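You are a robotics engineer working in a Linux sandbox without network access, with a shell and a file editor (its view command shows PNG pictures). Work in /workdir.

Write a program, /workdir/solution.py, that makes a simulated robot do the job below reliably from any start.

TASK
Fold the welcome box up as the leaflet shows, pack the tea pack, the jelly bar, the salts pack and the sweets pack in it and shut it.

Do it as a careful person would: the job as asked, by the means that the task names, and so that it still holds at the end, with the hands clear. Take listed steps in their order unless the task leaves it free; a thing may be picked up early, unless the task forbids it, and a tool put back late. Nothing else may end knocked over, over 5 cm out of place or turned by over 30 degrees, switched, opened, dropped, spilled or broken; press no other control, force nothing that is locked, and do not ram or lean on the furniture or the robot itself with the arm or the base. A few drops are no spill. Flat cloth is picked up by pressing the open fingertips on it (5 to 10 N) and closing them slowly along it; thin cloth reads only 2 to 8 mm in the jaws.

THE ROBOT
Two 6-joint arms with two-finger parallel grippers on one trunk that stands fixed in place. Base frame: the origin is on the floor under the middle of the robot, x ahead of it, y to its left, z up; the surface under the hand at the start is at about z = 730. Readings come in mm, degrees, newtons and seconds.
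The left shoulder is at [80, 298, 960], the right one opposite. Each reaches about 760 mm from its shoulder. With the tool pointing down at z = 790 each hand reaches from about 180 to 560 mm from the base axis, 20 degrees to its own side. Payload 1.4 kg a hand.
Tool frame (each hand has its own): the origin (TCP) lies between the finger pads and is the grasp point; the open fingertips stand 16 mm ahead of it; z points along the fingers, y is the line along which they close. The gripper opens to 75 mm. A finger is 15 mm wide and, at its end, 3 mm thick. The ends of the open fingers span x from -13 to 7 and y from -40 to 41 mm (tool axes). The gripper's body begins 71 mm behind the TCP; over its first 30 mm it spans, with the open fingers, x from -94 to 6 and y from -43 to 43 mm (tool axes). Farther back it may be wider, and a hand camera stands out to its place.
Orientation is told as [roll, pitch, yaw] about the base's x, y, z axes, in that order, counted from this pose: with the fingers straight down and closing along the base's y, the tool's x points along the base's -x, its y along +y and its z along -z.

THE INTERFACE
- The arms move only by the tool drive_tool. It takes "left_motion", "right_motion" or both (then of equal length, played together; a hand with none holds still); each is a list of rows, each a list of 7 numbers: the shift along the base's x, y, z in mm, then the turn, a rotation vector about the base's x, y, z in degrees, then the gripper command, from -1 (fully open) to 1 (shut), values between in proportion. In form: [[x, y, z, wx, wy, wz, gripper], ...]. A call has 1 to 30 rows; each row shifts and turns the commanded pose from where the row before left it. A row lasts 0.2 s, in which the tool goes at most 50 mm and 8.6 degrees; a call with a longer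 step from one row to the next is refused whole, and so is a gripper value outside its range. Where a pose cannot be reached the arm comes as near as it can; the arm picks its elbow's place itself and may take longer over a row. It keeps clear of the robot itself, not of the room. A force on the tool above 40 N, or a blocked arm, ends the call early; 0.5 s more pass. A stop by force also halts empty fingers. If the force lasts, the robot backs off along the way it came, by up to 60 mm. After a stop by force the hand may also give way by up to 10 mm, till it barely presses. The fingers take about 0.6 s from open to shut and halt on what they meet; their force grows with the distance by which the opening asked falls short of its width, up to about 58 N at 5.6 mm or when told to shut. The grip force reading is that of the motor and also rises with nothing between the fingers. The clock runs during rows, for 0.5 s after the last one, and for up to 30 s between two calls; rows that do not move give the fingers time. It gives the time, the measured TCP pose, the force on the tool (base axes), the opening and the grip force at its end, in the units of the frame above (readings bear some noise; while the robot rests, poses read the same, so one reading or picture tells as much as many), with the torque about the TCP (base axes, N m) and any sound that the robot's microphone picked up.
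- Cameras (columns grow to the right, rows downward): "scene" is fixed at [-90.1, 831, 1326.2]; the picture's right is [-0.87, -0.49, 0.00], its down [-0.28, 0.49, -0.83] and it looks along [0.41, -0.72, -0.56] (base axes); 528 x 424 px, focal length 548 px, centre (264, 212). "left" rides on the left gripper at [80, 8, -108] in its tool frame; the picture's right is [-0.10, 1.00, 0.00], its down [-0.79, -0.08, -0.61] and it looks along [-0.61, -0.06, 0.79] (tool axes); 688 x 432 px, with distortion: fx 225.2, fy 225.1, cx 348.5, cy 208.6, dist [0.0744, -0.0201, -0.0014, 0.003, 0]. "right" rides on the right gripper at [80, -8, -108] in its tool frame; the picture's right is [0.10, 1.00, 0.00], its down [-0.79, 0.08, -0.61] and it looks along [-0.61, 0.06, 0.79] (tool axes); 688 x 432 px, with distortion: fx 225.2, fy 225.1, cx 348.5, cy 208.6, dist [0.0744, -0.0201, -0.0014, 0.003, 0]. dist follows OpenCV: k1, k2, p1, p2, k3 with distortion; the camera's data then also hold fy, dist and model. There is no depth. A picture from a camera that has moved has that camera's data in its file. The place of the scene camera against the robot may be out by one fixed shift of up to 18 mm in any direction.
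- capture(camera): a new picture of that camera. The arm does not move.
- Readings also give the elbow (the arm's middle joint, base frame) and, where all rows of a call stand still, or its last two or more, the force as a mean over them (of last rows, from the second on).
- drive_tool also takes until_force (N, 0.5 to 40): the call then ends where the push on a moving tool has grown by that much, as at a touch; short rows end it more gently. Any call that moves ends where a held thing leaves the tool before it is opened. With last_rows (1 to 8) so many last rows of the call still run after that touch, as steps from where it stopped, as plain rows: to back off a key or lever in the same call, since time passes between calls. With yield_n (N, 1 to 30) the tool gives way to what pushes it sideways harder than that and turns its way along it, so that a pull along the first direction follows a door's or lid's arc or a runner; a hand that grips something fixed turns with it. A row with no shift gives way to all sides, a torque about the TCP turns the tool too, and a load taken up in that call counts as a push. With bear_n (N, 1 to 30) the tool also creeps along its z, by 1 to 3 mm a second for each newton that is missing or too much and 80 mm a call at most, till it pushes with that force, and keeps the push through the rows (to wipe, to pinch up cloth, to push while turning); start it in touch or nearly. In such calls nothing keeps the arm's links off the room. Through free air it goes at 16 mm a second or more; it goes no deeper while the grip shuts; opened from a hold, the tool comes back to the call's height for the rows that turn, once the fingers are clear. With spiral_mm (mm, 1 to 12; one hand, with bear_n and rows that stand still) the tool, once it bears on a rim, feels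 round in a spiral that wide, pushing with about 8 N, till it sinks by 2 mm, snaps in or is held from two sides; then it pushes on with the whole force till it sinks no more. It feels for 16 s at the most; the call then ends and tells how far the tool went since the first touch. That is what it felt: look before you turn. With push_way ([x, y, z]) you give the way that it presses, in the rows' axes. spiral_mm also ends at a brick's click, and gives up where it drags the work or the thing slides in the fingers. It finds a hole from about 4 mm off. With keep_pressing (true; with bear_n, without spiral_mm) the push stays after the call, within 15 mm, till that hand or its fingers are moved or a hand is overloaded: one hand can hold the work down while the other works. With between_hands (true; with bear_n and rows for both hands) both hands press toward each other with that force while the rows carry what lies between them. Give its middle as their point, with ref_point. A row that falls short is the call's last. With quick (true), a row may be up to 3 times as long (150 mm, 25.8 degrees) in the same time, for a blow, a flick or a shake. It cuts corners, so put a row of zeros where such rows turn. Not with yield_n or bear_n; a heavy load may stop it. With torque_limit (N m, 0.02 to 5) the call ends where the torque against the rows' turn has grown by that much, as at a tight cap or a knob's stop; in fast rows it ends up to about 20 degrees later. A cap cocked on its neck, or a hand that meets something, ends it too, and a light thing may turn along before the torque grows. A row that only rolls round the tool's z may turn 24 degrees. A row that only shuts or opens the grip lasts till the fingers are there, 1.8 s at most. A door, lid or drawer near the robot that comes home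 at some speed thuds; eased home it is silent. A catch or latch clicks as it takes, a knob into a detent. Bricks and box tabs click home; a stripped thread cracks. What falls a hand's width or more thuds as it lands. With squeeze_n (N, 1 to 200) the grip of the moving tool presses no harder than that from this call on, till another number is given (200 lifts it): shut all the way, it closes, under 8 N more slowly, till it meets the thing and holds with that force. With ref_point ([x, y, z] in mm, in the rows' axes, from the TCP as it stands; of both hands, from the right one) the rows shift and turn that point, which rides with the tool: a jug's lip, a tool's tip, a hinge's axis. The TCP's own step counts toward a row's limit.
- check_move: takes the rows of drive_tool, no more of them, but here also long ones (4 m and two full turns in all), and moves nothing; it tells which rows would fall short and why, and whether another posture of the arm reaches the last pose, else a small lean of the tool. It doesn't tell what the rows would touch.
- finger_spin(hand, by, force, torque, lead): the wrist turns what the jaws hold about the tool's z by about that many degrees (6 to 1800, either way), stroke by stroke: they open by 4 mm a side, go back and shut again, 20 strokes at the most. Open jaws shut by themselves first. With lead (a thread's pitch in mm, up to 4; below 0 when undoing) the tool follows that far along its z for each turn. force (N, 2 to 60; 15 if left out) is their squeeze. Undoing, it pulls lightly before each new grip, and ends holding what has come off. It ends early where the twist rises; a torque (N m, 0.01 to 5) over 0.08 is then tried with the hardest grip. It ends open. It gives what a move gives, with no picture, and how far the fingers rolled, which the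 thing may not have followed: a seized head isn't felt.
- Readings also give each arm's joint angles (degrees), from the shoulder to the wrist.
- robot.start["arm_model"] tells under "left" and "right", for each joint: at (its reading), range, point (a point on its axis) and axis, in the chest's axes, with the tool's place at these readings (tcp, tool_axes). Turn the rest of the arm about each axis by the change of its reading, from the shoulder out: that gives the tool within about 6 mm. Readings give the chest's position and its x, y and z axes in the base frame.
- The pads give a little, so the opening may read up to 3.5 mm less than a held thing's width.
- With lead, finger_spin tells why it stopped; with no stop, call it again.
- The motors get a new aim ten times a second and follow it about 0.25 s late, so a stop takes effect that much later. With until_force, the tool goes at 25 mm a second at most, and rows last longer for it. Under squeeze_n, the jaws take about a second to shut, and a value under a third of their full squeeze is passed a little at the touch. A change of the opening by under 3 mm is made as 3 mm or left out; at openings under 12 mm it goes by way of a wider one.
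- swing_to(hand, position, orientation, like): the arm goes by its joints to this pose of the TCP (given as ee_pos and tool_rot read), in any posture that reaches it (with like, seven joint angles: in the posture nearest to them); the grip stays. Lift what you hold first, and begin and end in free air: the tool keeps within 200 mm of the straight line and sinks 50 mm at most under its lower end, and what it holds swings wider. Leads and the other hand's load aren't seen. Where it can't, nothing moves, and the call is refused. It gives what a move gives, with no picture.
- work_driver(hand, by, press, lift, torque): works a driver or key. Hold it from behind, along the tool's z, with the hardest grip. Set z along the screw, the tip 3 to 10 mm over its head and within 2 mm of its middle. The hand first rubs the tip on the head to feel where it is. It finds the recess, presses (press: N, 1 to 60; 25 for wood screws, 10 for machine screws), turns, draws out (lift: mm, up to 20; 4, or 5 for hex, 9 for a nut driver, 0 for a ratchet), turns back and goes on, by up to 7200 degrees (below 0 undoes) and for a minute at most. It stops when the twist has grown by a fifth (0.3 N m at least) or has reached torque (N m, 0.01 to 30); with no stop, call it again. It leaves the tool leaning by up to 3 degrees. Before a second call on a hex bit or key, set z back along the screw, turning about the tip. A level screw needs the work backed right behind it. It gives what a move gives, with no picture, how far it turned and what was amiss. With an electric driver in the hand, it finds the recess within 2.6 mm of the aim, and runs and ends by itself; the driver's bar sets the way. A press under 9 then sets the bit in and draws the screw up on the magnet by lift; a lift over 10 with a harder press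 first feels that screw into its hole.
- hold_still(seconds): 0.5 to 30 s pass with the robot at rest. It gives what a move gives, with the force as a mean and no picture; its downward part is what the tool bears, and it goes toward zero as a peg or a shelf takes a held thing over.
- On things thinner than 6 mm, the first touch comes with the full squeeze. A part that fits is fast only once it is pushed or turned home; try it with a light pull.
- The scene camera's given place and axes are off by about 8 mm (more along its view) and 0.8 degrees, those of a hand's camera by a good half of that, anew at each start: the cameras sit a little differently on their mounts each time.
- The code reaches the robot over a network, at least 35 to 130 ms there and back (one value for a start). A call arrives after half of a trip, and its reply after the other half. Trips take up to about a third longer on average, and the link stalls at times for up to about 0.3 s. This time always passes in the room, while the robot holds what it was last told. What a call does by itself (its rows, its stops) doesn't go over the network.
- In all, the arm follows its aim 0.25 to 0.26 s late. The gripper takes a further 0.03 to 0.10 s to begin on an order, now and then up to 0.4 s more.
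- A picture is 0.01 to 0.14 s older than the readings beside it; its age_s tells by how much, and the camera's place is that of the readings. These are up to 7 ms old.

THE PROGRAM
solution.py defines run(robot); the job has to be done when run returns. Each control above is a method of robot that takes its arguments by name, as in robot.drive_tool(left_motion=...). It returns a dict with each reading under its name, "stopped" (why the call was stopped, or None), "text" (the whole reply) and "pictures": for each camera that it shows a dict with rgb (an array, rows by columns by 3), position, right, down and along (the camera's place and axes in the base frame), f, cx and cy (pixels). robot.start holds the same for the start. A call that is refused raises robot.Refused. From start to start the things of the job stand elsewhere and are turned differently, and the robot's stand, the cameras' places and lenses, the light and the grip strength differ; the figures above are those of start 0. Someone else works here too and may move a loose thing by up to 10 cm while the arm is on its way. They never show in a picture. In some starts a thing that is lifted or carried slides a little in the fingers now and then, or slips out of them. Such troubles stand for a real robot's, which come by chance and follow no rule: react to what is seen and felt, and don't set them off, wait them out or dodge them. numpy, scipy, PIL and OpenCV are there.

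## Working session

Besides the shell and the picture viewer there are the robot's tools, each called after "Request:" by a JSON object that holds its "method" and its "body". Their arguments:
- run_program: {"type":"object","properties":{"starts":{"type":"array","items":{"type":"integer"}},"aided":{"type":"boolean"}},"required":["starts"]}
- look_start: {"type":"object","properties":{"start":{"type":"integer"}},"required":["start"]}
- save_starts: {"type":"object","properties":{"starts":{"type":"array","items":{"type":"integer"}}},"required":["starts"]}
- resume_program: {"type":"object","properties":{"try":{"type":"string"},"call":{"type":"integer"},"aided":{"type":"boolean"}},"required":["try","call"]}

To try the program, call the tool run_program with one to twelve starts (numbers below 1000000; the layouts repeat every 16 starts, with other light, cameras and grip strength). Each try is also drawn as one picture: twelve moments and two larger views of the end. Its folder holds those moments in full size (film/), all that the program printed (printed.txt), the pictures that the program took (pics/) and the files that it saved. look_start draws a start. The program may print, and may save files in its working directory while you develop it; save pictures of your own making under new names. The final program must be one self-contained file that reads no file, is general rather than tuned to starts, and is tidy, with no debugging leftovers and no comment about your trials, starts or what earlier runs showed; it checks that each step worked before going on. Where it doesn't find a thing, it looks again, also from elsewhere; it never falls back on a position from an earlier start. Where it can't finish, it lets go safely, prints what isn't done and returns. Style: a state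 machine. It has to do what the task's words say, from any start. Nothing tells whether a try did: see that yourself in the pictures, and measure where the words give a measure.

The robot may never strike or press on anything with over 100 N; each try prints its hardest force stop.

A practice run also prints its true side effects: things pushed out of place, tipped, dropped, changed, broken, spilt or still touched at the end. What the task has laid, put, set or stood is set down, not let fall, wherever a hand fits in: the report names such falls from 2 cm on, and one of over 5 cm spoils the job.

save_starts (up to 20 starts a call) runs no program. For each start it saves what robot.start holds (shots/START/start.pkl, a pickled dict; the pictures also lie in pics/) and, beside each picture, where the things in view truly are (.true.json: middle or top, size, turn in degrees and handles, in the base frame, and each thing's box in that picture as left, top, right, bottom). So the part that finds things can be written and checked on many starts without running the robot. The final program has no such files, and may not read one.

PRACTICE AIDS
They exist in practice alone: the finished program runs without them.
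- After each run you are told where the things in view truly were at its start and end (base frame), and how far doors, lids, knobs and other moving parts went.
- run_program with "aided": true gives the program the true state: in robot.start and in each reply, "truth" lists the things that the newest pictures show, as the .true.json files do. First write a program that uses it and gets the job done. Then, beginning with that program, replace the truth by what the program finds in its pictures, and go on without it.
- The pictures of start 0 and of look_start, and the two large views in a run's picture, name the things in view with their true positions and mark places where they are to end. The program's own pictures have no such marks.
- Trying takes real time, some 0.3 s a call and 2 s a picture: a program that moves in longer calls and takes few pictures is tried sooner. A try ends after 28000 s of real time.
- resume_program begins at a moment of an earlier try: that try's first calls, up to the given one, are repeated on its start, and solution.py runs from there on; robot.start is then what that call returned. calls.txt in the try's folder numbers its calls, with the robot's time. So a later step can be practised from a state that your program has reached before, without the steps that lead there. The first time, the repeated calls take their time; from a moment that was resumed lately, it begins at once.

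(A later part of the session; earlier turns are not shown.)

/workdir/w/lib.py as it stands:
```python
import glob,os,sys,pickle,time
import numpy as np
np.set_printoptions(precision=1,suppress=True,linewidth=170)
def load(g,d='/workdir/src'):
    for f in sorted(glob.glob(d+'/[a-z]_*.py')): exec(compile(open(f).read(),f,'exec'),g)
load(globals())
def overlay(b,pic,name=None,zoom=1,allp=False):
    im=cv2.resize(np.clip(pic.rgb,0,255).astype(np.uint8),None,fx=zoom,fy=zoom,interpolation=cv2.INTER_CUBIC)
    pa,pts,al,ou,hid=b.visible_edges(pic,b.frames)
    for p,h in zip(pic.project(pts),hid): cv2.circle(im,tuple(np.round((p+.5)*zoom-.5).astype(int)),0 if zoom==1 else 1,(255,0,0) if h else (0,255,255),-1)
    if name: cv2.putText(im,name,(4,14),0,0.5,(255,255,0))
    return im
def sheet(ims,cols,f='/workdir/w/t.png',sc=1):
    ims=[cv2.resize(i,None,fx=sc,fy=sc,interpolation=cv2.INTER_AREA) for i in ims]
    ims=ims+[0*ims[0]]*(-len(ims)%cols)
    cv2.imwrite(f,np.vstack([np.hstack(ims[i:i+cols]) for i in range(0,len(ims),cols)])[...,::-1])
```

```bash
cd /workdir; cat src/i_packing.py src/j_lid.py src/a_geometry.py; cat w/go.sh w/z.sh w/build.sh w/f.sh w/lk.sh
```

```text
# ----------------------------------------------------------------------------- packing

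CARRY_HEIGHT, RIM_HEIGHT = 24, 77
STOW_PITCH = 33     # with less, the hand's body meets the lid


class Grip:
    """How the jaws sit on a pack: along its length or across it, turned by twist against it."""

    def __init__(self, pack, lengthwise, twist, pitch):
        self.side, self.lengthwise, self.twist, self.pitch = pack.side, lengthwise, twist, pitch
        self.span = pack.size[0 if lengthwise else 1]
        self.opening = min(OPEN, self.span + 24)

    def pose(self, place, lift, width=0):
        point = vec(*place[:2], TABLE + PACK_HEIGHT / 2 + lift)
        return Goal(point, attitude(place[2] + self.twist, self.pitch), width, PAD)

    def fingertips(self, place):
        goal = self.pose(place, 0)
        return [goal.tcp + goal.frame @ vec(x, side * (self.opening / 2 + 4), 14) for x in (-14, 7) for side in SIDES]

    def check(self, hands):
        if not -7 < hands.arms[self.side].width - self.span < 4:
            raise Interrupted("the pack isn't in the fingers")


def choose_grip(hands, pack, others, pitches):
    """A grip with one of these pitches that the arm can take where the pack lies."""
    outward = np.degrees(np.arctan2(pack.place[1] - pack.side * 298, pack.place[0] - 80))
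    for lengthwise, pitch in product((False, True) if pack.size[0] < OPEN - 12 else (False,), pitches):
        first = wrap(pack.place[2] + 90 * lengthwise - outward, 180) + outward
        for yaw in (first, first - 180 * np.sign(first - outward)):
            grip = Grip(pack, lengthwise, yaw - pack.place[2], pitch)
            room = all(other.distance(grip.fingertips(pack.place)) > 7 for other in others)
            if room and abs(yaw) < 125 and hands.reaches(pack.side, *(grip.pose(pack.place, z) for z in (70, 0))):
                return grip
    return None


def hover(hands, pack, goal):
    """Go above a pack and look at it; True if it lies where it was thought to."""
    side, thought = pack.side, pack.place.copy()
    hands.move({side: goal})
    if not pack.spot([hands.look(side)]):
        pack.place = None
        raise Interrupted("a pack isn't where it was")
    return np.linalg.norm(pack.place[:2] - thought[:2]) < 22 and abs(pack.place[2] - thought[2]) < 12


def pick(hands, pack, others, pitches):
    """Take a pack; returns the grip, or None if there is none to be had."""
    side = pack.side
    for _ in range(4):
        grip = choose_grip(hands, pack, others, pitches)
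        if grip is None:
            return None
        if hover(hands, pack, grip.pose(pack.place, 70, grip.opening)):
            break
    hands.move({side: grip.pose(pack.place, 24, grip.opening)}, speed=120)
    hands.settle(side, (grip.opening - grip.span) / 3)
    hands.move({side: grip.pose(pack.place, 0, grip.opening)}, speed=TOUCH_SPEED)
    if hands.miss(side)[2] > 8:
        raise Interrupted("a finger has come down on a pack")
    hands.move({side: grip.pose(pack.place, 0)}, rest=3, squeeze_n=14)
    grip.check(hands)
    hands.move({side: grip.pose(pack.place, CARRY_HEIGHT)}, speed=100)
    grip.check(hands)
    return grip


def draw_nearer(hands, pack):
    """Press on a pack that can't be gripped where it lies, and slide it toward the middle of the hand's reach."""
    side = pack.side
    way = vec(400, side * 340, 0) - vec(*pack.place[:2], 0)
    way *= min(1, 100 / np.linalg.norm(way))
    outward = np.degrees(np.arctan2(pack.place[1] - side * 298, pack.place[0] - 80))
    frame = attitude(outward, np.interp(pack.place[0], (280, 560), (0, 45)))

    def pose(lift, share=0, push=(0, 0, 0)):
        return Goal(vec(*pack.place[:2], TABLE + PACK_HEIGHT + lift) + share * way, frame, 16, push=push)

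    hover(hands, pack, pose(60, 0.15))
    hands.move({side: [pose(20), pose(0), pose(0, 0, -3 * Z)]}, speed=80)
    hands.move({side: pose(0, 1, 1.2 * way / np.linalg.norm(way) - 3 * Z)}, speed=70, rest=1)
    hands.move({side: [pose(0, 1), pose(70, 1)]}, speed=120)
    pack.place[:2] += way[:2]
    pack.spot([hands.look(side)])


def set_aside(hands, pack, others, blocked):
    """Put a pack on a free spot at its side of the carton, turned to suit the grip for stowing it."""
    side, grip = pack.side, pick(hands, pack, others, (25, 12, 36, 0, 45))
    if grip is None:
        return draw_nearer(hands, pack)
    spots = sorted(product(range(360, 481, 20), side * np.arange(330, 491, 20)),
                   key=lambda spot: np.linalg.norm(spot - pack.place[:2]) + abs(spot[1]))
    spots = [spot for spot in spots if cdist([spot], blocked).min() > 70 and all(other.distance([spot]) > 62 for other in others)]
    place = vec(*spots[0], -grip.twist) if spots else pack.place
    hands.move({side: [grip.pose((pack.place + place) / 2, CARRY_HEIGHT), grip.pose(place, CARRY_HEIGHT)]})
    grip.check(hands)
    hands.move({side: grip.pose(place, -1)}, speed=TOUCH_SPEED, rest=1)
    hands.move({side: grip.pose(place, 0, grip.opening)}, rest=1, squeeze_n=200)
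    hands.move({side: grip.pose(place, 75, grip.opening)}, speed=140)
    pack.place = place


def over_berth(hands, pack, lift, width=0, x=2, y=38):
    return hands.at(pack.side, (x, y, CARD + PACK_HEIGHT / 2 + lift), attitude(0, STOW_PITCH), width, anchor=PAD)


def stow(hands, pack, grip):
    """Carry a pack into the carton and set it down."""
    side, floor, y = pack.side, pack.layer * PACK_HEIGHT, min(38, 63 - grip.span / 2)
    pack.place = None
    hands.move({side: over_berth(hands, pack, CARRY_HEIGHT, x=-10, y=200)})
    hands.look(side)
    grip.check(hands)
    hands.move({side: [over_berth(hands, pack, RIM_HEIGHT, x=-10, y=170), over_berth(hands, pack, RIM_HEIGHT, x=-4, y=y)]})
    hands.move({side: [over_berth(hands, pack, lift, y=y) for lift in (50, floor + 12)]}, speed=100)
    hands.move({side: over_berth(hands, pack, floor - 1, y=y)}, speed=TOUCH_SPEED, rest=1)
    width = hands.arms[side].width + 8
    hands.move({side: hands.here(side, PAD).shifted(width=width)}, rest=2, squeeze_n=200)
    hands.move({side: [hands.goal[side].shifted(lift * Z) for lift in (30, 100 - floor)]}, speed=100)


def lies_inside(hands, pack):
    """Look down into the carton for the pack's colour."""
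    hands.move({pack.side: over_berth(hands, pack, 125, 60, x=0)})
    picture = hands.look(pack.side)
    pixels = np.vstack([np.argwhere(ndimage.binary_opening(pack.mask(picture, pale=True)))[:, ::-1], (0, 0)])
    spots = hands.local(LEFT, picture.on_level(pixels, TABLE + PACK_HEIGHT * (pack.layer + 1)))
    return np.sum(np.all(np.abs(spots[:, :2]) < (BASE_X, BASE_Y - 5), axis=1)) > 150


# ----------------------------------------------------------------------------- wings, tuck and lid

LID_LENGTH = 109.6
LID_PLACE = vec(364, 0, -2)


def lid_axes(hands, lid):
    """Middle of the lid's crease, and the directions up the lid and away from its inner face."""
    back = hands.belief.angle("back")
    return (vec(BASE_X, 0, CARD / 2) + WALL * wall_axes(BACK, back)[0], *wall_axes(BACK, back + lid))


def roll_wings(hands, top=120, rest=65):
    """Pinch both wings and bend them in by turns, each hand holding the carton for the other."""
    crease, up, inward = lid_axes(hands, hands.belief.angle("lid"))
    first = {side: hands.belief.angle(("wing", side)) for side in SIDES}

    def pose(side, wing, width=0, back=0, press=0):
        along = Y * cosd(wing) + inward * sind(wing)
        z, x = -(up + along) * np.sqrt(0.5), (along - up) * np.sqrt(0.5)
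        point = crease + 85 * Y + 78 * up + 30 * along - back * z
        return hands.at(side, point, np.array([x, np.cross(z, x), z]).T, width, 0, -press * Z, MID)

    hands.move({side: pose(side, first[side], 50, 65) for side in SIDES})
    for side in SIDES:
        hands.look(side)
    hands.move({side: pose(side, first[side], 50) for side in SIDES}, speed=80)
    hands.move({side: [pose(side, first[side], width) for width in (25, 0)] for side in SIDES}, rest=1, squeeze_n=30)
    keys = [(first[LEFT], first[RIGHT]), (50, 50), (top, 50), (rest, rest), (rest - 10, top), (rest, rest)]
    for start, end in pairwise(keys):
        hands.move({side: [pose(side, wing, press=1) for wing in np.linspace(start[index], end[index], 5)[1:]]
                    for index, side in enumerate(SIDES)}, rest=3)
    hands.move({side: [pose(side, rest, 24), pose(side, rest, 24, 60)] for side in SIDES}, squeeze_n=200)
    for side in SIDES:
        hands.belief.expect(("wing", side), 62, 7)


def flatten_wings(hands, top):
    """From both sides at once, press the wings nearly flat against the lid, so that they spring back to square."""
    crease, up, inward = lid_axes(hands, hands.belief.angle("lid"))
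    first, root = np.mean([hands.belief.angle(("wing", side)) for side in SIDES]), crease + 85 * Y + 56 * up

    def pose(side, wing, push=0, out=0):
        point = root + 36 * (Y * cosd(wing) + inward * sind(wing)) + 1.5 * (Y * sind(wing) - inward * cosd(wing))
        width = root[0] - point[0] + np.interp(wing, (90, 130), (14, 1))
        return hands.at(side, point + out * Y, attitude(-90, 60), max(width, 0), -1, -push * sind(wing) * Y)

    hands.move({side: pose(side, first, 0, 70) for side in SIDES}, speed=140)
    for side in SIDES:
        hands.look(side)
    hands.move({side: pose(side, first, 0, 15) for side in SIDES}, speed=120)
    hands.move({side: [pose(side, wing, np.interp(wing, (first, 110), (1, 4))) for wing in np.linspace(first, top, 9)]
                for side in SIDES}, speed=60)
    hands.wait(2)
    hands.move({side: [pose(side, wing) for wing in np.linspace(top, 90, 4)] + [pose(side, 90, 0, 70)] for side in SIDES},
               speed=90)
    for side in SIDES:
        hands.belief.expect(("wing", side), 94, 7)


def on_tuck(hands, side, lid, tuck, roll, width=0, push=0, down=0, away=0):
    """The rear finger on the back of the tuck flap, pushing that flap and down the lid."""
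    crease, up, _ = lid_axes(hands, lid)
    along, face = lid_axes(hands, lid + tuck)[1:]
    frame = attitude(-90, 30, -roll)
    point = crease + LID_LENGTH * up + 32 * along + 4 * Y - away * frame[:, 2] - CARD / 2 * face
    return hands.at(side, point, frame, width, int(width < 45), push * face - down * up)


def astride(hands, side, lid, tuck, down=0, pull=0, radius=32, spare=0, above=0):
    """The fingers astride the tuck flap's crease: the front one on the flap, the rear one on the back of the lid."""
    crease, up, inward = lid_axes(hands, lid)
    along, face = lid_axes(hands, lid + tuck)[1:]
    ahead = np.clip(33 - lid, -22, 6)
    to_flap, to_lid = 180 - lid - tuck - ahead, lid + ahead
    width = radius * (sind(to_flap) + cosd(to_flap) * sind(to_lid) / cosd(to_lid)) + CARD + spare
    point = crease + LID_LENGTH * up + radius * along - CARD / 2 * face + above * Z
    return hands.at(side, point, attitude(-90, 25, ahead), min(width, OPEN), -1, pull * inward - down * up)


def on_lid(hands, side, lid, push=0, off=0, ahead=0, width=68):
    """The rear finger on the back of the lid."""
    crease, up, inward = lid_axes(hands, lid)
    return hands.at(side, crease + 68 * up - (1 + off) * inward, attitude(-90, 25, ahead), width, 1, push * inward)


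def over_lid(hands, side):
    return hands.at(side, (-10, 150, 235), attitude(-90, 35), 50)


def fold_tuck(hands, side):
    """Pinch the upright tuck flap and bend it past square; it has to stay springy to hold the lid shut."""
    def pose(tuck, width=0, **more):
        return on_tuck(hands, side, lid, tuck, tuck, width, **more)

    lid, first = hands.belief.angle("lid"), hands.belief.angle("tuck")
    hands.move({side: over_lid(hands, side)})
    hands.move({side: pose(first, 50, away=50)})
    hands.look(side)
    hands.move({side: pose(first, 50)}, speed=80)
    hands.move({side: pose(first)}, rest=2, squeeze_n=45)
    if hands.arms[side].width < 0.5:
        raise Interrupted("the tuck flap isn't in the fingers")
    hands.move({side: [pose(tuck, down=7) for tuck in np.linspace(first, 68, 7)]}, speed=80, spin=35)
    keys = (0, 78, 64, 8, 0, 6), (0, 90, 60, 13, 0, 5), (2, 104, 58, 20, 3.8), (4, 116, 55, 40, 4.3)
    hands.move({side: [on_tuck(hands, side, *key) for key in keys]}, speed=60, spin=25, rest=5, squeeze_n=200)
    hands.move({side: [on_tuck(hands, side, 0, tuck, 50, 40) for tuck in (95, 65)] + [on_tuck(hands, side, 0, 60, 45, 50, away=45)]},
               speed=100)
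    hands.belief.expect("tuck", 64, 5)


def lead_tuck_in(hands, side, low=70):
    """Hold the tuck flap and the lid as one and lead the flap in behind the front wall; False if it doesn't go in."""
    def pose(lid, tuck, *forces, **more):
        return astride(hands, side, lid, tuck, *forces, **more)

    first = max(hands.belief.angle("lid"), 0)
    hands.move({side: pose(first, 90, spare=18, above=55)})
    hands.look(side)
    hands.move({side: pose(first, 90, spare=13, above=24)}, speed=100)
    hands.move({side: [pose(first, 100, 1.4, spare=9), pose(first, 114, 2.7, spare=1)]}, speed=50)
    for lids in np.split(np.linspace(first, low, 9)[1:], 4):
        hands.move({side: [pose(lid, 114, np.interp(lid, (10, 45), (2.3, 1.2)), 0.3 + lid / 80) for lid in lids]}, speed=60)
    hands.press_on(side, lid_axes(hands, low)[2], 3)
    hands.move({side: [on_lid(hands, side, low + 1, 2.2, 0, -10, 56), on_lid(hands, side, 80, 3)]}, speed=50)
    return hands.miss(side)[2] < 8


def press_lid(hands, side):
    hands.move({side: [on_lid(hands, side, 86, 5), on_lid(hands, side, 91, 18)]}, speed=60, rest=10)


def leave_lid(hands, side):
    goal = hands.here(side, hands.goal[side].anchor)
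    hands.move({side: [goal, goal.shifted(25 * Z)]}, speed=70)
    hands.move({side: over_lid(hands, side)})
import re
from collections import Counter
from enum import Enum
from itertools import pairwise, product

import cv2
import numpy as np
from scipy import ndimage
from scipy.optimize import least_squares
from scipy.spatial.distance import cdist
from scipy.spatial.transform import Rotation

LEFT, RIGHT = 1, -1
SIDES = (LEFT, RIGHT)
FRONT, BACK = -1, 1
NAME = {LEFT: "left", RIGHT: "right"}
X, Y, Z = np.eye(3)
TABLE = 730.0
TOOL_DOWN = np.diag([-1.0, 1.0, -1.0])


class Trouble(Exception):
    """The job can't be finished."""


class Interrupted(Exception):
    """A step went wrong and has to be begun anew."""


# ----------------------------------------------------------------------------- geometry

def vec(*values):
    return np.array(values, float)


def sind(angle):
    return np.sin(np.radians(angle))


def cosd(angle):
    return np.cos(np.radians(angle))


def wrap(angle, period=360.0):
    return (angle + period / 2) % period - period / 2


def turn(vector):
    """Rotation matrix of a rotation vector in degrees."""
    return cv2.Rodrigues(np.radians(np.asarray(vector, float)))[0]


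def turn_vector(matrix):
    return Rotation.from_matrix(matrix).as_rotvec(degrees=True)


def attitude(yaw=0.0, pitch=0.0, ahead=0.0, out=0.0):
    """Axes of the left tool: pitched toward its camera, turned by yaw, then leaning to +x and +y."""
    return turn((-out, ahead, 0)) @ turn(yaw * Z) @ turn(-pitch * Y) @ TOOL_DOWN


# ----------------------------------------------------------------------------- arm

JOINTS = [0, 1, 3, 4, 5, 6]
STRAIGHTEST = 36    # with the elbow straighter than this, its reading can't be trusted
OPEN = 75.0
TIP, MID, HEEL = vec(6.5, 0, 14.5), vec(-1, 0, 14.5), vec(-8.5, 0, 14.5)    # across the end of a finger
PAD, SEEN_TIP, CAMERA = vec(-1, 0, 11), vec(7, 0, 12.5), vec(80, 0, -108)
STIFFNESS = np.radians(vec(80, 80, 80, 10, 10, 10)) * 1000


class Arm:
    """Kinematics of one arm, its latest readings and what it was last told."""

    def __init__(self, side, start):
        self.side, self.name = side, NAME[side]
        model, chest = start["arm_model"][self.name], np.array(start["chest position"])
        self.zero = np.array(model["at"])[JOINTS]
        self.limits = np.array(model["range"], float)[JOINTS]
        self.limits[2, 0] = STRAIGHTEST
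        self.points = np.array(model["point"])[JOINTS] + chest
        axes = np.array(model["axis"])[JOINTS]
        self.axes = axes / np.linalg.norm(axes, axis=1)[:, None]
        self.home = np.array(model["tcp"]) + chest
        self.home_axes = Rotation.from_matrix(np.array(model["tool_axes"]).T).as_matrix()
        self.read(start)
        self.told, self.told_width = self.pose, self.width

    def read(self, reply):
        self.joints = np.array(reply[self.name + "_joint angles"])[JOINTS]
        angles = Rotation.from_euler("xyz", reply[self.name + "_tool_rot"], degrees=True)
        self.pose = np.array(reply[self.name + "_ee_pos"]), angles.as_matrix() @ TOOL_DOWN
        self.force = np.array(reply[self.name + "_contact_force"])
        self.width = reply[self.name + "_gripper_width"]

    def chain(self, joints):
        """TCP, tool axes, and the axis and a point of each joint."""
        frame, shift, axes, points = np.eye(3), np.zeros(3), [], []
        for axis, point, angle in zip(self.axes, self.points, joints - self.zero):
            axes.append(frame @ axis)
            points.append(frame @ point + shift)
            frame = frame @ turn(axis * angle)
            shift = points[-1] - frame @ point
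        return frame @ self.home + shift, frame @ self.home_axes, np.array(axes), np.array(points)

    def solve(self, tcp, frame, joints):
        """Joint angles for a pose, from a nearby guess, and how far they miss it."""
        weight = vec(1, 1, 1, 3, 3, 3)
        for _ in range(40):
            at, at_frame, axes, points = self.chain(joints)
            miss = np.r_[tcp - at, turn_vector(frame @ at_frame.T)] * weight
            if np.abs(miss).max() < 0.1:
                break
            jac = np.vstack([np.radians(np.cross(axes, at - points)).T, axes.T]) * weight[:, None]
            step = np.linalg.solve(jac.T @ jac + 0.05 * np.eye(6), jac.T @ miss)
            joints = np.clip(joints + step * min(1, 20 / np.abs(step).max()), *self.limits.T)
        return joints, np.linalg.norm(miss)

    def sag_levers(self, joints):
        """Level distance (in units of 100 mm) of the hand's weight from each joint's axis."""
        tcp, frame, axes, points = self.chain(joints)
        return np.sum(np.cross(tcp + frame @ vec(-35, 0, -110) - points, -Z) * axes, axis=1) / 100
#!/bin/bash
# go.sh UNTIL [strict] [runs-glob] [extra]
cat > /workdir/solution.py <<EOT
import sys; sys.path.insert(0,'/workdir/w')
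from aid import *
@main
def run(robot):
    CFG.update(until='$1',strict=${2:-0})
    job=auto(robot,'${3:-}')
    job.attempts['recovery']=0
    $4
    job.run()
EOT
#!/bin/bash
# z.sh run [starts]: compact trouble summary
for f in $(ls -v /workdir/runs/$1*/out.txt); do s=$(basename $(dirname $f)); s=${s#*start}; [ -n "$2" ] && [[ " $2 " != *" $s "* ]] && continue
python3 - $f $s <<'P'
import re,sys
out=[];ev=[];last=None
for l in open(sys.argv[1]):
    if l.startswith('#'):
        _,st,span=l.split()[:3]; a,b=span.split('-'); st=st[:4]
        if ev or st!=last: out.append(f"{st}@{a}"+(f"[{'; '.join(ev)}]" if ev else ''))
        elif out: out[-1]+='+'
        last=None if ev else st; ev=[]
    elif l.startswith('!!'):
        w=l.split(); ev.append(f"{w[1]} {w[2]} "+('slip' if 'left the' in l else 'FORCE' if 'force' in l else 'body' if 'body' in l else re.sub(r'.*row \d+: ','',l.strip())[:34]))
    elif l.startswith('While') and 'stopped in' not in l and 'out of reach' not in l: ev.append(l.split(': ')[1].strip()[4:24])
    elif l.startswith(('Gave','EXC')): out.append(l.strip()[:60])
    elif 'LOST' in l: ev.append('LOST'+l.split()[1])
print(sys.argv[2]+':',' '.join(out))
P
done
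#!/bin/bash
cat /workdir/src/[a-k]_*.py > ${1:-/workdir/solution.py}
#!/bin/bash
# f.sh run a b [cols] [strip]: log lines of calls a..b, at most 45
awk -v a=$2 -v b=$3 '/^  spot/ && on {print} /^(  |!! |= )[0-9]/ {n=($1=="!!"||$1=="=")?$2:$1; on=(n>=a && n<=b); if(on) print}' /workdir/runs/$1*/out.txt | sed -E "s/ ($5)=-?[0-9]+//g; s/ +$//; s/^  //; s/ ([a-z_]{6})[a-z_]*:/ \1:/; s/ e\([^)]*\)/$([ -n "$E" ] && echo '&')/g" | cut -c1-${4:-150} | head -${N:-45}; echo
#!/bin/bash
# lk.sh run_start a b : lock details
N=${N:-70} bash /workdir/w/f.sh $1 $2 $3 ${C:-120} 'LLW|RLW|LID|TF|'${4:-XX} | grep -vE 'park|inspec|releas|withdr' | sed -E 's/ B\(([0-9]+) (-?[0-9]+) (-?[0-9]+)\)(-?[0-9]+)/ \1,\2,\4/; s/ F\(/(/g; s/ ([a-z_]{6}):/ \1/'
```

```bash
cd /workdir; bash w/z.sh 093 "0 14"; ls runs/093*start14; N=60 bash w/f.sh 093_start14 520 610 170
```

```text
0: SURV@0 CLEA@6++ ALIG@39++ BACK@81[88 hold_down:32 !! 88 hold_down:32 stopped in row ] BACK@96[122 hold_down:32 !! 122 hold_down:32 stopped in row] BACK@130 FRON@188[221 lift_by_ear:69 slip] FRON@236 EARS@252+ SIDE@298+ LOCK@345+ LOCK@441[457 roll_side:156 slip] LOCK@488 LOCK@512[541 roll_side:156 slip; 550 release_pinch:94 FORCE; 556 withdraw:133 body] LOCK@562 Gave up: locking the side walls didn't work. Not done: locki
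14: SURV@0 CLEA@6+++ ALIG@50++ BACK@100 FRON@132+ EARS@192+ SIDE@256+ LOCK@302++ PACK@445+++++++ WING@513++ LID@561++++ Gave up: shutting the lid didn't work. Not done: shutting th
calls.txt
film
film.png
mark_0.pkl
mark_100.pkl
mark_132.pkl
mark_17.pkl
mark_176.pkl
mark_192.pkl
mark_233.pkl
mark_256.pkl
mark_279.pkl
mark_28.pkl
mark_302.pkl
mark_370.pkl
mark_386.pkl
mark_39.pkl
mark_445.pkl
mark_459.pkl
mark_462.pkl
mark_476.pkl
mark_479.pkl
mark_493.pkl
mark_496.pkl
mark_50.pkl
mark_510.pkl
mark_513.pkl
mark_528.pkl
mark_539.pkl
mark_561.pkl
mark_579.pkl
mark_596.pkl
mark_6.pkl
mark_613.pkl
mark_640.pkl
mark_667.pkl
mark_70.pkl
mark_90.pkl
o002.jpg
o003.jpg
o005.jpg
o006.jpg
o009.jpg
o020.jpg
o031.jpg
o042.jpg
o061.jpg
o062.jpg
o069.jpg
o070.jpg
o081.jpg
o082.jpg
o089.jpg
o090.jpg
o092.jpg
o093.jpg
o095.jpg
o096.jpg
o098.jpg
o099.jpg
o102.jpg
o108.jpg
o130.jpg
o131.jpg
o138.jpg
o139.jpg
o146.jpg
o147.jpg
o150.jpg
o156.jpg
o174.jpg
o175.jpg
o178.jpg
o190.jpg
o191.jpg
o200.jpg
o201.jpg
o208.jpg
o209.jpg
o212.jpg
o216.jpg
o231.jpg
o232.jpg
o235.jpg
o239.jpg
o254.jpg
o255.jpg
o258.jpg
o264.jpg
o277.jpg
o278.jpg
o281.jpg
o287.jpg
o300.jpg
o301.jpg
o304.jpg
o311.jpg
o315.jpg
o323.jpg
o327.jpg
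o329.jpg
o331.jpg
o333.jpg
o368.jpg
o369.jpg
o372.jpg
o384.jpg
o385.jpg
o388.jpg
o392.jpg
o396.jpg
o398.jpg
o400.jpg
o402.jpg
o404.jpg
o406.jpg
o443.jpg
o444.jpg
o448.jpg
o454.jpg
o461.jpg
o465.jpg
o471.jpg
o478.jpg
o482.jpg
o488.jpg
o495.jpg
o499.jpg
o505.jpg
o512.jpg
o515.jpg
o516.jpg
o526.jpg
o527.jpg
o530.jpg
o531.jpg
o537.jpg
o538.jpg
o541.jpg
o542.jpg
o547.jpg
o548.jpg
o552.jpg
o559.jpg
o560.jpg
o564.jpg
o577.jpg
o578.jpg
o582.jpg
o594.jpg
o595.jpg
o599.jpg
o611.jpg
o612.jpg
o615.jpg
o616.jpg
o621.jpg
o622.jpg
o626.jpg
o638.jpg
o639.jpg
o642.jpg
o643.jpg
o648.jpg
o649.jpg
o653.jpg
o665.jpg
o666.jpg
out.txt
p002.pkl
p003.pkl
p005.pkl
p006.pkl
p009.pkl
p020.pkl
p031.pkl
p042.pkl
p061.pkl
p062.pkl
p069.pkl
p070.pkl
p081.pkl
p082.pkl
p089.pkl
p090.pkl
p092.pkl
p093.pkl
p095.pkl
p096.pkl
p098.pkl
p099.pkl
p102.pkl
p108.pkl
p130.pkl
p131.pkl
p138.pkl
p139.pkl
p146.pkl
p147.pkl
p150.pkl
p156.pkl
p174.pkl
p175.pkl
p178.pkl
p190.pkl
p191.pkl
p200.pkl
p201.pkl
p208.pkl
p209.pkl
p212.pkl
p216.pkl
p231.pkl
p232.pkl
p235.pkl
p239.pkl
p254.pkl
p255.pkl
p258.pkl
p264.pkl
p277.pkl
p278.pkl
p281.pkl
p287.pkl
p300.pkl
p301.pkl
p304.pkl
p311.pkl
p315.pkl
p323.pkl
p327.pkl
p329.pkl
p331.pkl
p333.pkl
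p368.pkl
p369.pkl
p372.pkl
p384.pkl
p385.pkl
p388.pkl
p392.pkl
p396.pkl
p398.pkl
p400.pkl
p402.pkl
p404.pkl
p406.pkl
p443.pkl
p444.pkl
p448.pkl
p454.pkl
p461.pkl
p465.pkl
p471.pkl
p478.pkl
p482.pkl
p488.pkl
p495.pkl
p499.pkl
p505.pkl
p512.pkl
p515.pkl
p516.pkl
p526.pkl
p527.pkl
p530.pkl
p531.pkl
p537.pkl
p538.pkl
p541.pkl
p542.pkl
p547.pkl
p548.pkl
p552.pkl
p559.pkl
p560.pkl
p564.pkl
p577.pkl
p578.pkl
p582.pkl
p594.pkl
p595.pkl
p599.pkl
p611.pkl
p612.pkl
p615.pkl
p616.pkl
p621.pkl
p622.pkl
p626.pkl
p638.pkl
p639.pkl
p642.pkl
p643.pkl
p648.pkl
p649.pkl
p653.pkl
p665.pkl
p666.pkl
pics
printed.txt
r002.pkl
r005.pkl
r069.pkl
r089.pkl
r130.pkl
r146.pkl
r174.pkl
r190.pkl
r208.pkl
r231.pkl
r254.pkl
r277.pkl
r300.pkl
r368.pkl
r384.pkl
r443.pkl
r526.pkl
r537.pkl
r547.pkl
r559.pkl
r577.pkl
r594.pkl
r611.pkl
r621.pkl
r638.pkl
r648.pkl
r665.pkl
solution.py
520 roll_w:33 l(36 68 139) F(0 -1 0) w1.2 | r(37 103 135) F(1 0 1) w1.2 B(386 7 0)0 LIW=92 LLW=119 LWT=88 RBE=90 RIW=94 RLW=49 ROW=90 RWT=86
521 roll_w:33 l(36 99 138) F(0 0 2) w1.2 | r(33 96 136) F(0 0 2) w1.2 B(387 8 0)0 LLW=65 LOW=90 LWT=88 RBE=90 RIW=94 RLW=64 ROW=90 RWT=86
522 roll_w:33 l(37 104 138) F(0 0 0) w1.2 | r(36 67 135) F(1 0 0) w1.2 B(387 6 0)1 LLW=54 LOW=90 LWT=88 RBE=90 RIW=94 RLW=120 ROW=90 RWT=86
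523 roll_w:33 l(34 99 138) F(0 0 0) w1.2 | r(35 96 136) F(1 0 2) w1.2 B(388 7 0)1 LLW=64 LOW=90 LWT=88 RBE=90 RIW=94 RLW=66 ROW=90 RWT=86
524 roll_w:35 l(-2 118 182) F(1 0 0) w24.2 | r(-2 114 179) F(0 0 0) w24.2 B(388 7 0)1 LLW=62 LOW=90 LWT=88 RFE=90 RIW=94 RLW=62 ROW=90 RWT=86
525 inspec:61 l(-34 244 131) F(1 1 0) w60.5 | r(-34 239 129) F(-1 -1 0) w60.5 B(388 7 0)1 LFE=90 LIW=92 LLW=62 LOW=90 LWT=88 RFE=90 RIW=94 RLW=62 ROW=90 RWT=86
= 526 review 0.81  err (0 -7 -1) LID~-4/nan TF~5/nan LLW~64/62 RLW~77/62
528 park:20 l(-33 244 131) F(0 0 0) w60.5 | r(-33 239 129) F(-1 0 0) w60.5 B(388 7 0)1 LFE=90 LIW=92 LLW=62 LOW=90 LWT=88 RFE=90 RIW=94 RLW=62 ROW=90 RWT=86
529 flatte:50 l(27 171 118) F(-2 -1 0) w48.4 | r(27 169 115) F(-2 1 0) w48.4 B(388 7 0)1 LBE=90 LIW=92 LLW=62 LOW=90 LWT=88 RBE=90 RIW=94 RLW=62 ROW=90 RWT=86
530 flatte:52 look l d (2 -2 1) err (0 -6 -1) RLW~77/62
531 flatte:52 look r d (2 1 3) err (-1 -7 -1) RLW~77/62
532 flatte:53 l(27 116 116) F(1 -1 0) w48.4 | r(28 113 113) F(1 0 0) w48.4 B(388 7 0)1 LBE=90 LIW=92 LLW=62 LOW=90 LWT=88 RBE=90 RIW=94 RLW=62 ROW=90 RWT=86
533 flatte:54 l(48 52 119) F(0 2 0) w12.9 | r(47 49 117) F(-1 0 0) w12.5 B(389 5 0)1 BW=90 LBE=90 LLW=165 LWT=88 RBE=90 RIW=94 RLW=168 RWT=86
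535 flatte:57 l(25 160 117) F(0 0 -1) w49.5 | r(25 157 114) F(-1 0 1) w49.5 B(389 4 0)1 LBE=90 LIW=92 LLW=94 LOW=90 LWT=88 RBE=90 RIW=94 RLW=96 ROW=90 RWT=86
536 inspec:61 l(-32 243 131) F(0 0 0) w58.5 | r(-34 241 129) F(-1 0 0) w58.5 B(389 4 0)1 LFE=90 LIW=92 LLW=94 LOW=90 LWT=88 RFE=90 RIW=94 RLW=96 ROW=90 RWT=86
= 537 review 0.79  err (1 -7 -1) LLW~96/94 RLW~95/96
539 park:20 l(-32 243 131) F(0 1 0) w58.5 | r(-34 240 128) F(0 -1 1) w58.5 B(389 4 0)1 LFE=90 LIW=92 LLW=94 LOW=90 LWT=88 RFE=90 RIW=94 RLW=96 ROW=90 RWT=86
540 shove:99 l(1 168 71) F(1 0 1) | r(0 167 68) F(0 0 0) B(389 4 0)1 LFE=90 LIW=92 LLW=94 LOW=90 LWT=88 RBE=90 RFE=90 RIW=94 ROW=90 RWT=86
541 shove:101 look l d (1 0 0) err (2 -7 -1)
542 shove:101 look r d (3 -1 0) err (2 -6 -1) RIW~90/94
543 shove:102 l(0 96 28) F(-1 2 1) | r(0 94 24) F(0 -2 2) B(389 5 0)1 LBE=90 LFE=90 LIW=92 LOW=90 LWT=88 RBE=90 RFE=90 RIW=94 ROW=90 RWT=86
544 shove:104 l(6 95 28) F(0 2 0) | r(5 94 25) F(1 -3 1) B(368 7 0)-1 LBE=90 LFE=90 LIW=92 LOW=90 LWT=88 RBE=90 RFE=90 RIW=94 ROW=90 RWT=86
545 shove:105 l(0 168 48) F(0 0 0) | r(1 167 47) F(0 0 0) B(368 7 0)-1 LBE=90 LFE=90 LIW=92 LOW=90 LWT=88 RBE=90 RFE=90 RIW=94 ROW=90 RWT=86
546 inspec:61 l(-33 243 132) F(-1 0 0) w59.7 | r(-33 241 127) F(-1 0 -1) w59.7 B(368 7 0)-1 LFE=90 LIW=92 LLW=94 LOW=90 LWT=88 RFE=90 RIW=94 RLW=96 ROW=90 RWT=86
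= 547 review 0.80  err (2 -6 -1)
549 park:20 l(-33 242 131) F(-1 0 0) w59.7 | r(-33 241 128) F(-1 0 0) w59.7 B(368 7 0)-1 LFE=90 LIW=92 LLW=94 LOW=90 LWT=88 RFE=90 RIW=94 RLW=96 ROW=90 RWT=86
550 fold_t:99 r(-8 152 232) F(-1 0 0) w50.3 B(368 7 0)-1 LBE=90 LFE=90 LIW=92 LLW=94 LOW=90 LWT=88 RLW=96 RWT=86
551 fold_t:100 r(60 29 241) F(-2 -1 0) w50.3 B(368 7 0)-1 LBE=90 LFE=90 LIW=92 LLW=94 LOW=90 LWT=88 RLW=96 RWT=86
552 fold_t:101 look r d (2 -1 2) err (2 -5 -1)
553 fold_t:102 r(62 5 200) F(-1 -1 0) w50.3 B(368 7 0)-1 BW=89 LFE=90 LIW=92 LLW=94 LOW=90 LWT=88 RLW=96 RWT=86
554 fold_t:103 r(61 6 196) F(0 0 0) w1.2 B(371 7 0)-1 BW=89 LFE=90 LIW=92 LLW=94 LOW=90 LWT=88 RLW=96 RWT=86 TF=5
555 fold_t:106 r(32 6 176) F(-1 0 6) w1.2 B(371 7 0)-1 BW=89 FW=89 LLW=94 LWT=88 RBE=90 RIW=94 RLW=96 RWT=86 TF=72
556 fold_t:108 r(27 7 158) F(0 0 4) w39.8 B(371 7 0)-1 BW=89 FW=89 LID=4 LLW=94 LWT=88 RIW=94 RLW=96 ROW=90 RWT=86 TF=114
557 fold_t:109 r(2 27 207) F(0 -1 -1) w49.5 B(371 7 0)-1 FW=90 LFE=90 LIW=92 LLW=94 LOW=90 LWT=88 RLW=96 RWT=86 TF=61
558 inspec:61 l(-33 242 131) F(0 0 -1) w59.7 | r(-34 242 128) F(-1 1 0) w58.9 B(371 7 0)-1 LFE=90 LIW=92 LLW=94 LOW=90 LWT=88 RFE=90 RIW=94 RLW=96 ROW=90 RWT=86
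= 559 review 0.83  err (2 -5 -1) TF~60/nan LLW~96/94 RLW~97/96
561 park:20 l(-33 242 131) F(-1 -1 0) w59.7 | r(-34 241 128) F(-2 0 0) w58.9 B(371 7 0)-1 LFE=90 LIW=92 LLW=94 LOW=90 LWT=88 RFE=90 RIW=94 RLW=96 ROW=90 RWT=86
562 lid:393 r(-7 151 233) F(-1 0 0) w49.5 B(371 7 0)-1 LBE=90 LFE=90 LIW=92 LLW=94 LOW=90 LWT=88 RLW=96 RWT=86 TF=61
563 lead_t:120 r(24 1 221) F(-2 -1 0) w49.5 B(371 7 0)-1 LBE=90 LFE=90 LIW=92 LLW=94 LOW=90 LWT=88 RLW=96 RWT=86 TF=61
564 lead_t:121 look r d (2 0 1) err (2 -5 -1)
565 lead_t:122 r(25 1 185) F(0 2 1) w46.8 B(371 7 0)-1 BW=90 LFE=90 LLW=94 LOW=90 LWT=88 RBE=90 RLW=96 RWT=86 TF=61
566 lead_t:123 r(26 3 153) F(0 0 2) w32.0 B(371 7 0)-1 BW=90 LBE=90 LLW=94 LWT=88 RBE=90 RIW=94 RLW=96 RWT=86 TF=120
567 lead_t:125 r(4 1 140) F(1 1 3) w32.0 B(371 7 0)-1 BW=91 FW=90 LID=9 LLW=94 LWT=88 RBE=90 RIW=94 RLW=96 RWT=86 TF=126
568 lead_t:125 r(-15 1 121) F(0 0 1) w35.1 B(371 7 0)-1 BW=91 FW=90 LID=23 LIW=92 LLW=94 LWT=88 RIW=94 RLW=96 RWT=86 TF=131
569 lead_t:125 r(-33 0 94) F(-1 0 1) w35.1 B(371 7 0)-1 BW=91 FW=90 LID=44 LIW=92 LLW=94 LWT=88 RIW=94 RLW=96 RWT=86 TF=134
570 lead_t:125 r(-37 -1 67) F(-2 -1 3) w45.2 B(373 8 0)-2 BW=91 FW=90 LID=60 LIW=92 LLW=94 LWT=88 RIW=94 RLW=96 RWT=86 TF=131
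571 lead_t:126 r(-39 -1 62) F(-1 0 3) w45.2 B(373 8 0)-2 BW=91 FW=90 LID=63 LIW=92 LLW=94 LWT=88 RIW=94 RLW=96 RWT=86 TF=130
572 lead_t:127 r(-7 1 68) F(0 -1 2) w68.2 B(363 7 0)-1 BW=91 FW=89 LFE=90 LID=78 LIW=92 LLW=94 LWT=88 RLW=96 RWT=86 TF=76
573 press_:132 r(-11 4 56) F(0 0 18) w68.2 B(363 6 0)-1 BW=91 FW=91 LFE=90 LID=88 LLW=94 LWT=88 RFE=90 RLW=96 RWT=86 TF=52
574 leave_:137 r(-10 5 77) F(0 -1 0) w68.2 B(363 6 0)-1 BW=91 FW=91 LID=71 LLW=94 LWT=88 RFE=90 RIW=94 RLW=96 RWT=86 TF=67
575 leave_:138 r(-7 151 231) F(1 0 0) w49.9 B(364 5 0)0 LBE=90 LFE=90 LID=53 LIW=91 LLW=94 LOW=90 LWT=88 RLW=96 RWT=86 TF=72
576 inspec:61 l(-33 242 131) F(0 0 0) w59.7 | r(-31 240 128) F(0 0 0) w59.3 B(364 5 0)0 LFE=90 LLW=94 LOW=90 LWT=88 RBE=90 RFE=90 RIW=94 RLW=96 ROW=90 RWT=86
= 577 review 0.98  err (1 -6 -1) LID~53/nan TF~72/nan
579 park:20 l(-33 242 130) F(3 1 -1) w59.7 | r(-31 240 129) F(0 0 0) w59.3 B(364 5 0)0 LFE=90 LIW=91 LLW=94 LOW=90 LWT=88 RFE=90 RIW=94 RLW=96 ROW=90 RWT=86
580 lid:393 r(-7 152 232) F(-2 0 -1) w49.9 B(364 5 0)0 LBE=90 LFE=90 LID=53 LIW=91 LLW=94 LOW=90 LWT=88 RLW=96 RWT=86 TF=72
581 lead_t:120 r(-53 1 150) F(1 0 0) w56.2 B(364 5 0)0 BW=91 FW=91 LID=53 LLW=94 LWT=88 RFE=90 RIW=94 RLW=96 RWT=86 TF=72
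582 lead_t:121 look r d (3 -3 -2) err (-1 -6 -1) RIW~90/94
583 lead_t:122 r(-50 1 121) F(0 0 -1) w53.0 B(364 5 0)0 BW=91 FW=91 LID=53 LLW=94 LWT=88 RFE=90 RIW=94 RLW=96 RWT=86 TF=72
584 lead_t:123 r(-32 1 92) F(0 0 1) w37.1 B(388 7 0)2 FW=91 LFE=90 LID=62 LLW=94 LWT=88 RFE=90 RIW=94 RLW=96 RWT=86 TF=80
585 lead_t:125 r(-39 4 81) F(-1 0 2) w37.1 B(388 7 0)2 FW=91 LFE=90 LID=66 LLW=94 LWT=88 RFE=90 RIW=94 RLW=96 RWT=86 TF=76
```

```bash
cd /workdir; cat w/aid.py
```

```text
"""dev wrapper: logging, truth, checkpoints"""
import sys; sys.path.insert(0,'/workdir/w')
from lib import *
import builtins,re,traceback
def short(n):
    w=n.replace('welcome box ','').split(); return ''.join(x[0] for x in w).upper() if len(w)>1 or w[0]!='lid' else 'LID'
def fm(v): return '('+' '.join(f'{round(x)}' for x in v)+')'
def cname(n):
    return {'front':'FW','back':'BW','lid':'LID','tuck':'TF'}[n] if isinstance(n,str) else 'LR'[n[1]<0]+{'front ear':'FE','back ear':'BE','wing':'LW','outer':'OW','top':'WT','inner':'IW'}[n[0]]
class Spy:
    def __init__(s,robot):
        s.r=robot; s.start=robot.start; s.Refused=robot.Refused; s.n=0; s.T={}; s.now=[]; s.t=0; s.note(robot.start)
    def note(s,r):
        s.t=r.get('time_s',s.t)
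        if r.get('truth'):
            s.now=r['truth']
            for t in r['truth']: s.T[t['name']]=t
    def __getattr__(s,k):
        f=getattr(s.r,k)
        def g(**kw):
            try: r=f(**kw)
            finally: s.n+=1
            s.note(r); s.last=r; return r
        return g
    def A(s,T=None): return {short(t['name']):t['now'] for t in (s.now if T is None else T) if 'now' in t}
    def ang(s):
        b=s.T.get('welcome box')
        if not b: return ''
        return f"B{fm(np.array(b['centre'])-(0,0,731))}{wrap(b['yaw']+90):.0f}"+(f"/{b['tilt']}" if b['tilt'] else '')+' '+' '.join(f"{k}={v:.0f}" for k,v in sorted(s.A().items()) if abs(v)>2.5)
def where():
    f=sys._getframe(2)
    while f.f_code.co_filename.endswith(('d_motion.py','aid.py')) or f.f_code.co_name[0]=='<': f=f.f_back
    return f'{f.f_code.co_name}:{f.f_lineno}'
_drive,_look,_picture,_review,_step,_spot,_inspect=Hands.drive,Hands.look,Hands.picture,Hands.review,Job.step,Pack.spot,Job.inspect
CFG=dict(until=None,job=None,strict=0)
def drive(s,rows,opt):
    goals=dict(s.goal); c=s.clicks
    nt=s.note; first=[]
    def note(r):
        nt(r)
        if not first:
            first.append(r); first.append(' | '.join(f"{NAME[h][0]}{fm(s.point(h))} e{fm(s.miss(h))} F{fm(s.arms[h].force)}"+(f" w{s.arms[h].width:.1f}" if 0.5<s.arms[h].width<74 else '') for h in rows)+' '+s.robot.ang())
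        return r
    s.note=note
    try: ok=_drive(s,rows,opt)
    finally: del s.note
    r=first[0]
    print(' ',s.robot.n,where(),first[1],r.get('heard',''))
    if not ok: print('!!',s.robot.n,where(),(r['stopped'] or '')[:70],*(fm(r[NAME[h]+'_contact_force']) for h in SIDES),' '.join(l[l.find('row'):][:130] for l in r['text'].split('\n') if 'out of reach' in l))
    return ok
def picture(s,side):
    p=_picture(s,side); n=p.n=s.robot.n; p.truth=s.robot.now
    pickle.dump(dict(side=side,state=dump(s),truth=s.robot.now,where=where(),data={k:v for k,v in s.robot.last['pictures'][NAME[side]].items()}),open(f'p{n:03d}.pkl','wb'))
    return p
def perr(s):
    t=s.robot.T.get('welcome box'); b=s.belief
    return fm(np.r_[b.place[:2]-t['centre'][:2],wrap(b.place[3]-t['yaw']-90)]) if t else ''
def look(s,side):
    p0=s.here(side).point; p=_look(s,side); b=s.belief
    cv2.imwrite(f'o{p.n:03d}.jpg',overlay(b,p,f'{p.n} {NAME[side]}')[...,::-1]); A=s.robot.A()
    print(' ',p.n,where(),'look',NAME[side][0],'d',fm(s.here(side).point-p0),'err',perr(s),' '.join(f'{cname(n)}~{b.angle(n):.0f}/{A[cname(n)]:.0f}' for n in CREASES if cname(n) in A and abs(b.angle(n)-A[cname(n)])>4))
    return p
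def review(s,pictures,creases=(),places=None,needed=.3):
    pickle.dump(dict(state=dump(s),pics=[p.n for p in pictures],creases=creases,places=places,needed=needed),open(f'r{pictures[0].n:03d}.pkl','wb'))
    ok=_review(s,pictures,creases,places,needed); b=s.belief; A={}
    for p in pictures: cv2.imwrite(f'o{p.n:03d}.jpg',overlay(b,p,f'{p.n} {NAME[p.side]}')[...,::-1]); A.update(s.robot.A(p.truth))
    print('=',pictures[0].n,'review',f'{b.agreement:.2f}','' if ok else 'LOST','err',perr(s),' '.join(f"{cname(n)}~{b.angle(n):.0f}/{A.get(cname(n),np.nan):.0f}" for n in CREASES if n in creases and max(abs(b.angle(n)),abs(A.get(cname(n),0)))>3 or abs(b.angle(n)-A.get(cname(n),b.angle(n)))>6))
    return ok
def spot(s,pictures,*a):
    ok=_spot(s,pictures,*a); t=CFG['job'].hands.robot.T.get(s.name)
    if ok or not a: print('  spot',s.name[:3],*((fm(s.place),f'{s.doubt:.1f}','err',fm(np.r_[s.place[:2]-t['centre'][:2],wrap(s.place[2]-t['yaw'],180)]) if t else '') if ok else ['none']))
    return ok
def step(s):
    r=s.hands.robot; CFG['job']=s
    pickle.dump(dict(job=dumpjob(s),n=r.n,t=r.t,T=r.T),open(f'mark_{r.n}.pkl','wb')); n=r.n; st=s.state
    if CFG['until'] and s.state.name==CFG['until']: s.state=State.DONE; return
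    if CFG['strict'] and s.attempts['recovery']>=CFG['strict']: s.state=State.DONE; return
    _step(s)
    if r.n>n: print('#',st.name,f'{n}-{r.n} t={r.t:.0f}',r.ang())
Hands.drive,Hands.look,Hands.picture,Hands.review,Job.step,Pack.spot=drive,look,picture,review,step,spot
def dump(s): return pickle.dumps({k:v for k,v in s.__dict__.items() if k not in('robot','reply','note')})
def undump(robot,blob):
    s=Hands.__new__(Hands); s.__dict__.update(pickle.loads(blob)); s.robot=robot; return s
def dumpjob(j): return dump(j.hands),pickle.dumps({k:v for k,v in j.__dict__.items() if k not in('hands','belief')})
def resume(robot,run,n):
    m=pickle.load(open(glob.glob(f'/workdir/runs/{run}*/mark_{n}.pkl')[0],'rb')); robot.n=m['n']; robot.T={**m['T'],**robot.T}
    j=Job(robot); j.hands=undump(robot,m['job'][0]); j.belief=j.hands.belief; j.__dict__.update(pickle.loads(m['job'][1])); fresh(j); CFG['job']=j; return j
def main(f):
    def run(robot):
        o=open('out.txt','w',buffering=1); p=builtins.print
        builtins.print=lambda *a,**k: p(*a,**{**k,'file':o})
        try: f(Spy(robot))
        except Exception: print('EXC',traceback.format_exc())
        builtins.print=p
    return run
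def auto(robot,runs='*'):
    """fresh job, or the checkpoint whose time matches the resumed moment"""
    t=robot.start['time_s']
    if t<1: return Job(robot)
    best=None
    for f in glob.glob(f'/workdir/runs/{runs}*/mark_*.pkl'):
        m=pickle.load(open(f,'rb'))
        d=abs(m['t']-t)
        if d<40:
            a=pickle.loads(m['job'][0])['arms']; d=d*.2+sum(np.abs(a[s].joints-np.array(robot.start[NAME[s]+'_joint angles'])[JOINTS]).sum() for s in SIDES)
            if best is None or d<best[0]: best=(d,f,m)
    print('resume',best[:2]); m=best[2]; robot.n=m['n']; robot.T={**m['T'],**robot.T}
    j=Job(robot); j.hands=undump(robot,m['job'][0]); j.belief=j.hands.belief; j.__dict__.update(pickle.loads(m['job'][1])); fresh(j); CFG['job']=j; return j

def fresh(j):
    old={p.name:p for p in j.packs}; j.packs=all_packs()
    for p in j.packs: p.place,p.doubt=old[p.name].place,old[p.name].doubt
    j.packed=[p for p in j.packs if p.name in [q.name for q in j.packed]]
    h=Hands(j.hands.robot)
    for k,v in h.__dict__.items(): j.hands.__dict__.setdefault(k,v)
    for k,v in Job(j.hands.robot).__dict__.items(): j.__dict__.setdefault(k,v)
```

```bash
cd /workdir; for s in 2 5 6 8 12 13 14 19; do echo "-- $s"; grep -E "^  [0-9]+ (lead_tuck_in:12[3-7]|press_lid|fold_tuck:108)" runs/093_start$s/out.txt | head -10 | sed -E 's/ (LBE|LFE|RBE|RFE|LIW|RIW|LOW|ROW|LWT|RWT|LLW|RLW|BW|FW)=-?[0-9]+//g; s/ e\([^)]*\)//; s/^  [0-9]+ [a-z_]+://; s/ F\([^)]*\)//; s/ B\(([0-9]+)[^)]*\)[-0-9\/]*/ \1/; s/LID=/L/; s/TF=/T/' | tr '\n' ';' | cut -c1-420; echo; done; ls runs | grep 093 | head -20
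```

```text
-- 2
108 r(24 8 152) w39.8 383 L4 T117 ;123 r(23 3 152) w32.5 383 T117 ;125 r(2 3 141) w32.5 383 L10 T123 ;125 r(-18 1 122) w35.7 383 L24 T126 ;125 r(-35 2 95) w35.7 383 L44 T128 ;125 r(-38 -2 71) w45.6 389 L58 T124 ;126 r(-41 -1 63) w45.6 389 L66 T122 ;127 r(-8 2 69) w68.0 382 L78 T99 ;132 r(-16 9 52) w67.8 381 L91 T89 ;

-- 5
108 r(21 7 154) w40.0 362 L4 T112 ;123 r(21 4 151) w31.9 362 L3 T119 ;125 r(1 4 141) w32.1 362 L12 T121 ;125 r(-20 1 122) w35.2 362 L25 T126 ;125 r(-36 2 94) w35.4 362 L46 T128 ;125 r(-40 0 68) w43.6 366 L60 T127 ;126 r(-42 -1 63) w44.1 366 L65 T126 ;127 r(-11 2 69) w67.7 361 L79 T99 ;132 r(-18 10 53) w67.5 360 L91 T89 ;

-- 6
108 r(23 5 156) w39.5 365 L5 T110 ;123 r(23 0 152) w31.9 365 L4 T119 ;125 r(1 0 141) w31.9 365 L11 T122 ;125 r(-18 -2 122) w35.0 365 L25 T127 ;125 r(-37 -2 94) w35.3 365 L46 T128 ;125 r(-42 -3 68) w46.0 367 L61 T124 ;126 r(-42 -4 64) w45.6 367 L64 T127 ;127 r(-11 0 69) w68.0 362 L79 T99 ;132 r(-16 6 54) w68.0 362 L91 T89 ;

-- 8
108 r(22 5 155) w40.1 379 L4 T118 ;123 r(22 -1 155) w32.2 379 L3 T115 ;125 r(0 -1 145) w32.2 379 L12 T117 ;125 r(-21 -2 126) w35.5 379 L27 T121 ;125 r(-39 -2 96) w35.5 379 L48 T124 ;125 r(-45 -5 70) w42.7 388 L67 T114 ;126 r(-46 -5 64) w45.4 389 L71 T107 ;127 r(-14 0 69) w67.9 378 L82 T97 ;132 r(-20 5 55) w67.7 378 L91 T89 ;

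-- 12
108 r(21 7 159) w40.3 382 L7 T104 ;123 r(17 1 152) w32.3 382 L4 T117 ;125 r(-3 0 141) w32.5 382 L14 T119 ;125 r(-24 -2 121) w35.7 382 L29 T122 ;125 r(-42 -3 92) w35.7 382 L50 T123 ;125 r(-46 -3 64) w45.8 390 L69 T109 ;127 r(-16 2 66) w67.8 381 L84 T95 ;132 r(-19 7 55) w67.6 381 L91 T89 ;

-- 13
108 r(24 10 158) w40.1 375 L6 T110 ;123 r(20 2 153) w31.7 375 L5 T117 ;125 r(-1 1 143) w31.9 375 L14 T118 ;125 r(-22 0 122) w34.8 374 L29 T124 ;125 r(-40 0 94) w34.8 374 L50 T124 ;125 r(-45 -1 66) w45.6 384 L69 T105 ;126 r(-46 -1 62) w45.6 385 L73 T103 ;127 r(-17 4 66) w67.7 374 L84 T95 ;132 r(-19 7 56) w67.7 374 L91 T88 ;

-- 14
108 r(27 7 158) w39.8 371 L4 T114 ;123 r(26 3 153) w32.0 371 T120 ;125 r(4 1 140) w32.0 371 L9 T126 ;125 r(-15 1 121) w35.1 371 L23 T131 ;125 r(-33 0 94) w35.1 371 L44 T134 ;125 r(-37 -1 67) w45.2 373 L60 T131 ;126 r(-39 -1 62) w45.2 373 L63 T130 ;127 r(-7 1 68) w68.2 363 L78 T76 ;132 r(-11 4 56) w68.2 363 L88 T52 ;123 r(-32 1 92) w37.1 388 L62 T80 ;

-- 19
108 r(18 6 154) w39.8 380 L6 T115 ;123 r(22 4 154) w31.8 380 L3 T114 ;125 r(-1 2 143) w31.9 380 L13 T118 ;125 r(-22 1 124) w35.2 380 L28 T119 ;125 r(-43 1 94) w35.2 380 L51 T118 ;125 r(-45 1 65) w45.8 392 L69 T103 ;126 r(-46 0 64) w45.8 392 L70 T103 ;127 r(-16 4 66) w68.1 377 L82 T96 ;132 r(-20 7 53) w68.0 377 L91 T89 ;

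093_start0
093_start11
093_start12
093_start13
093_start14
093_start15
093_start19
093_start2
093_start4
093_start5
093_start6
093_start8
```

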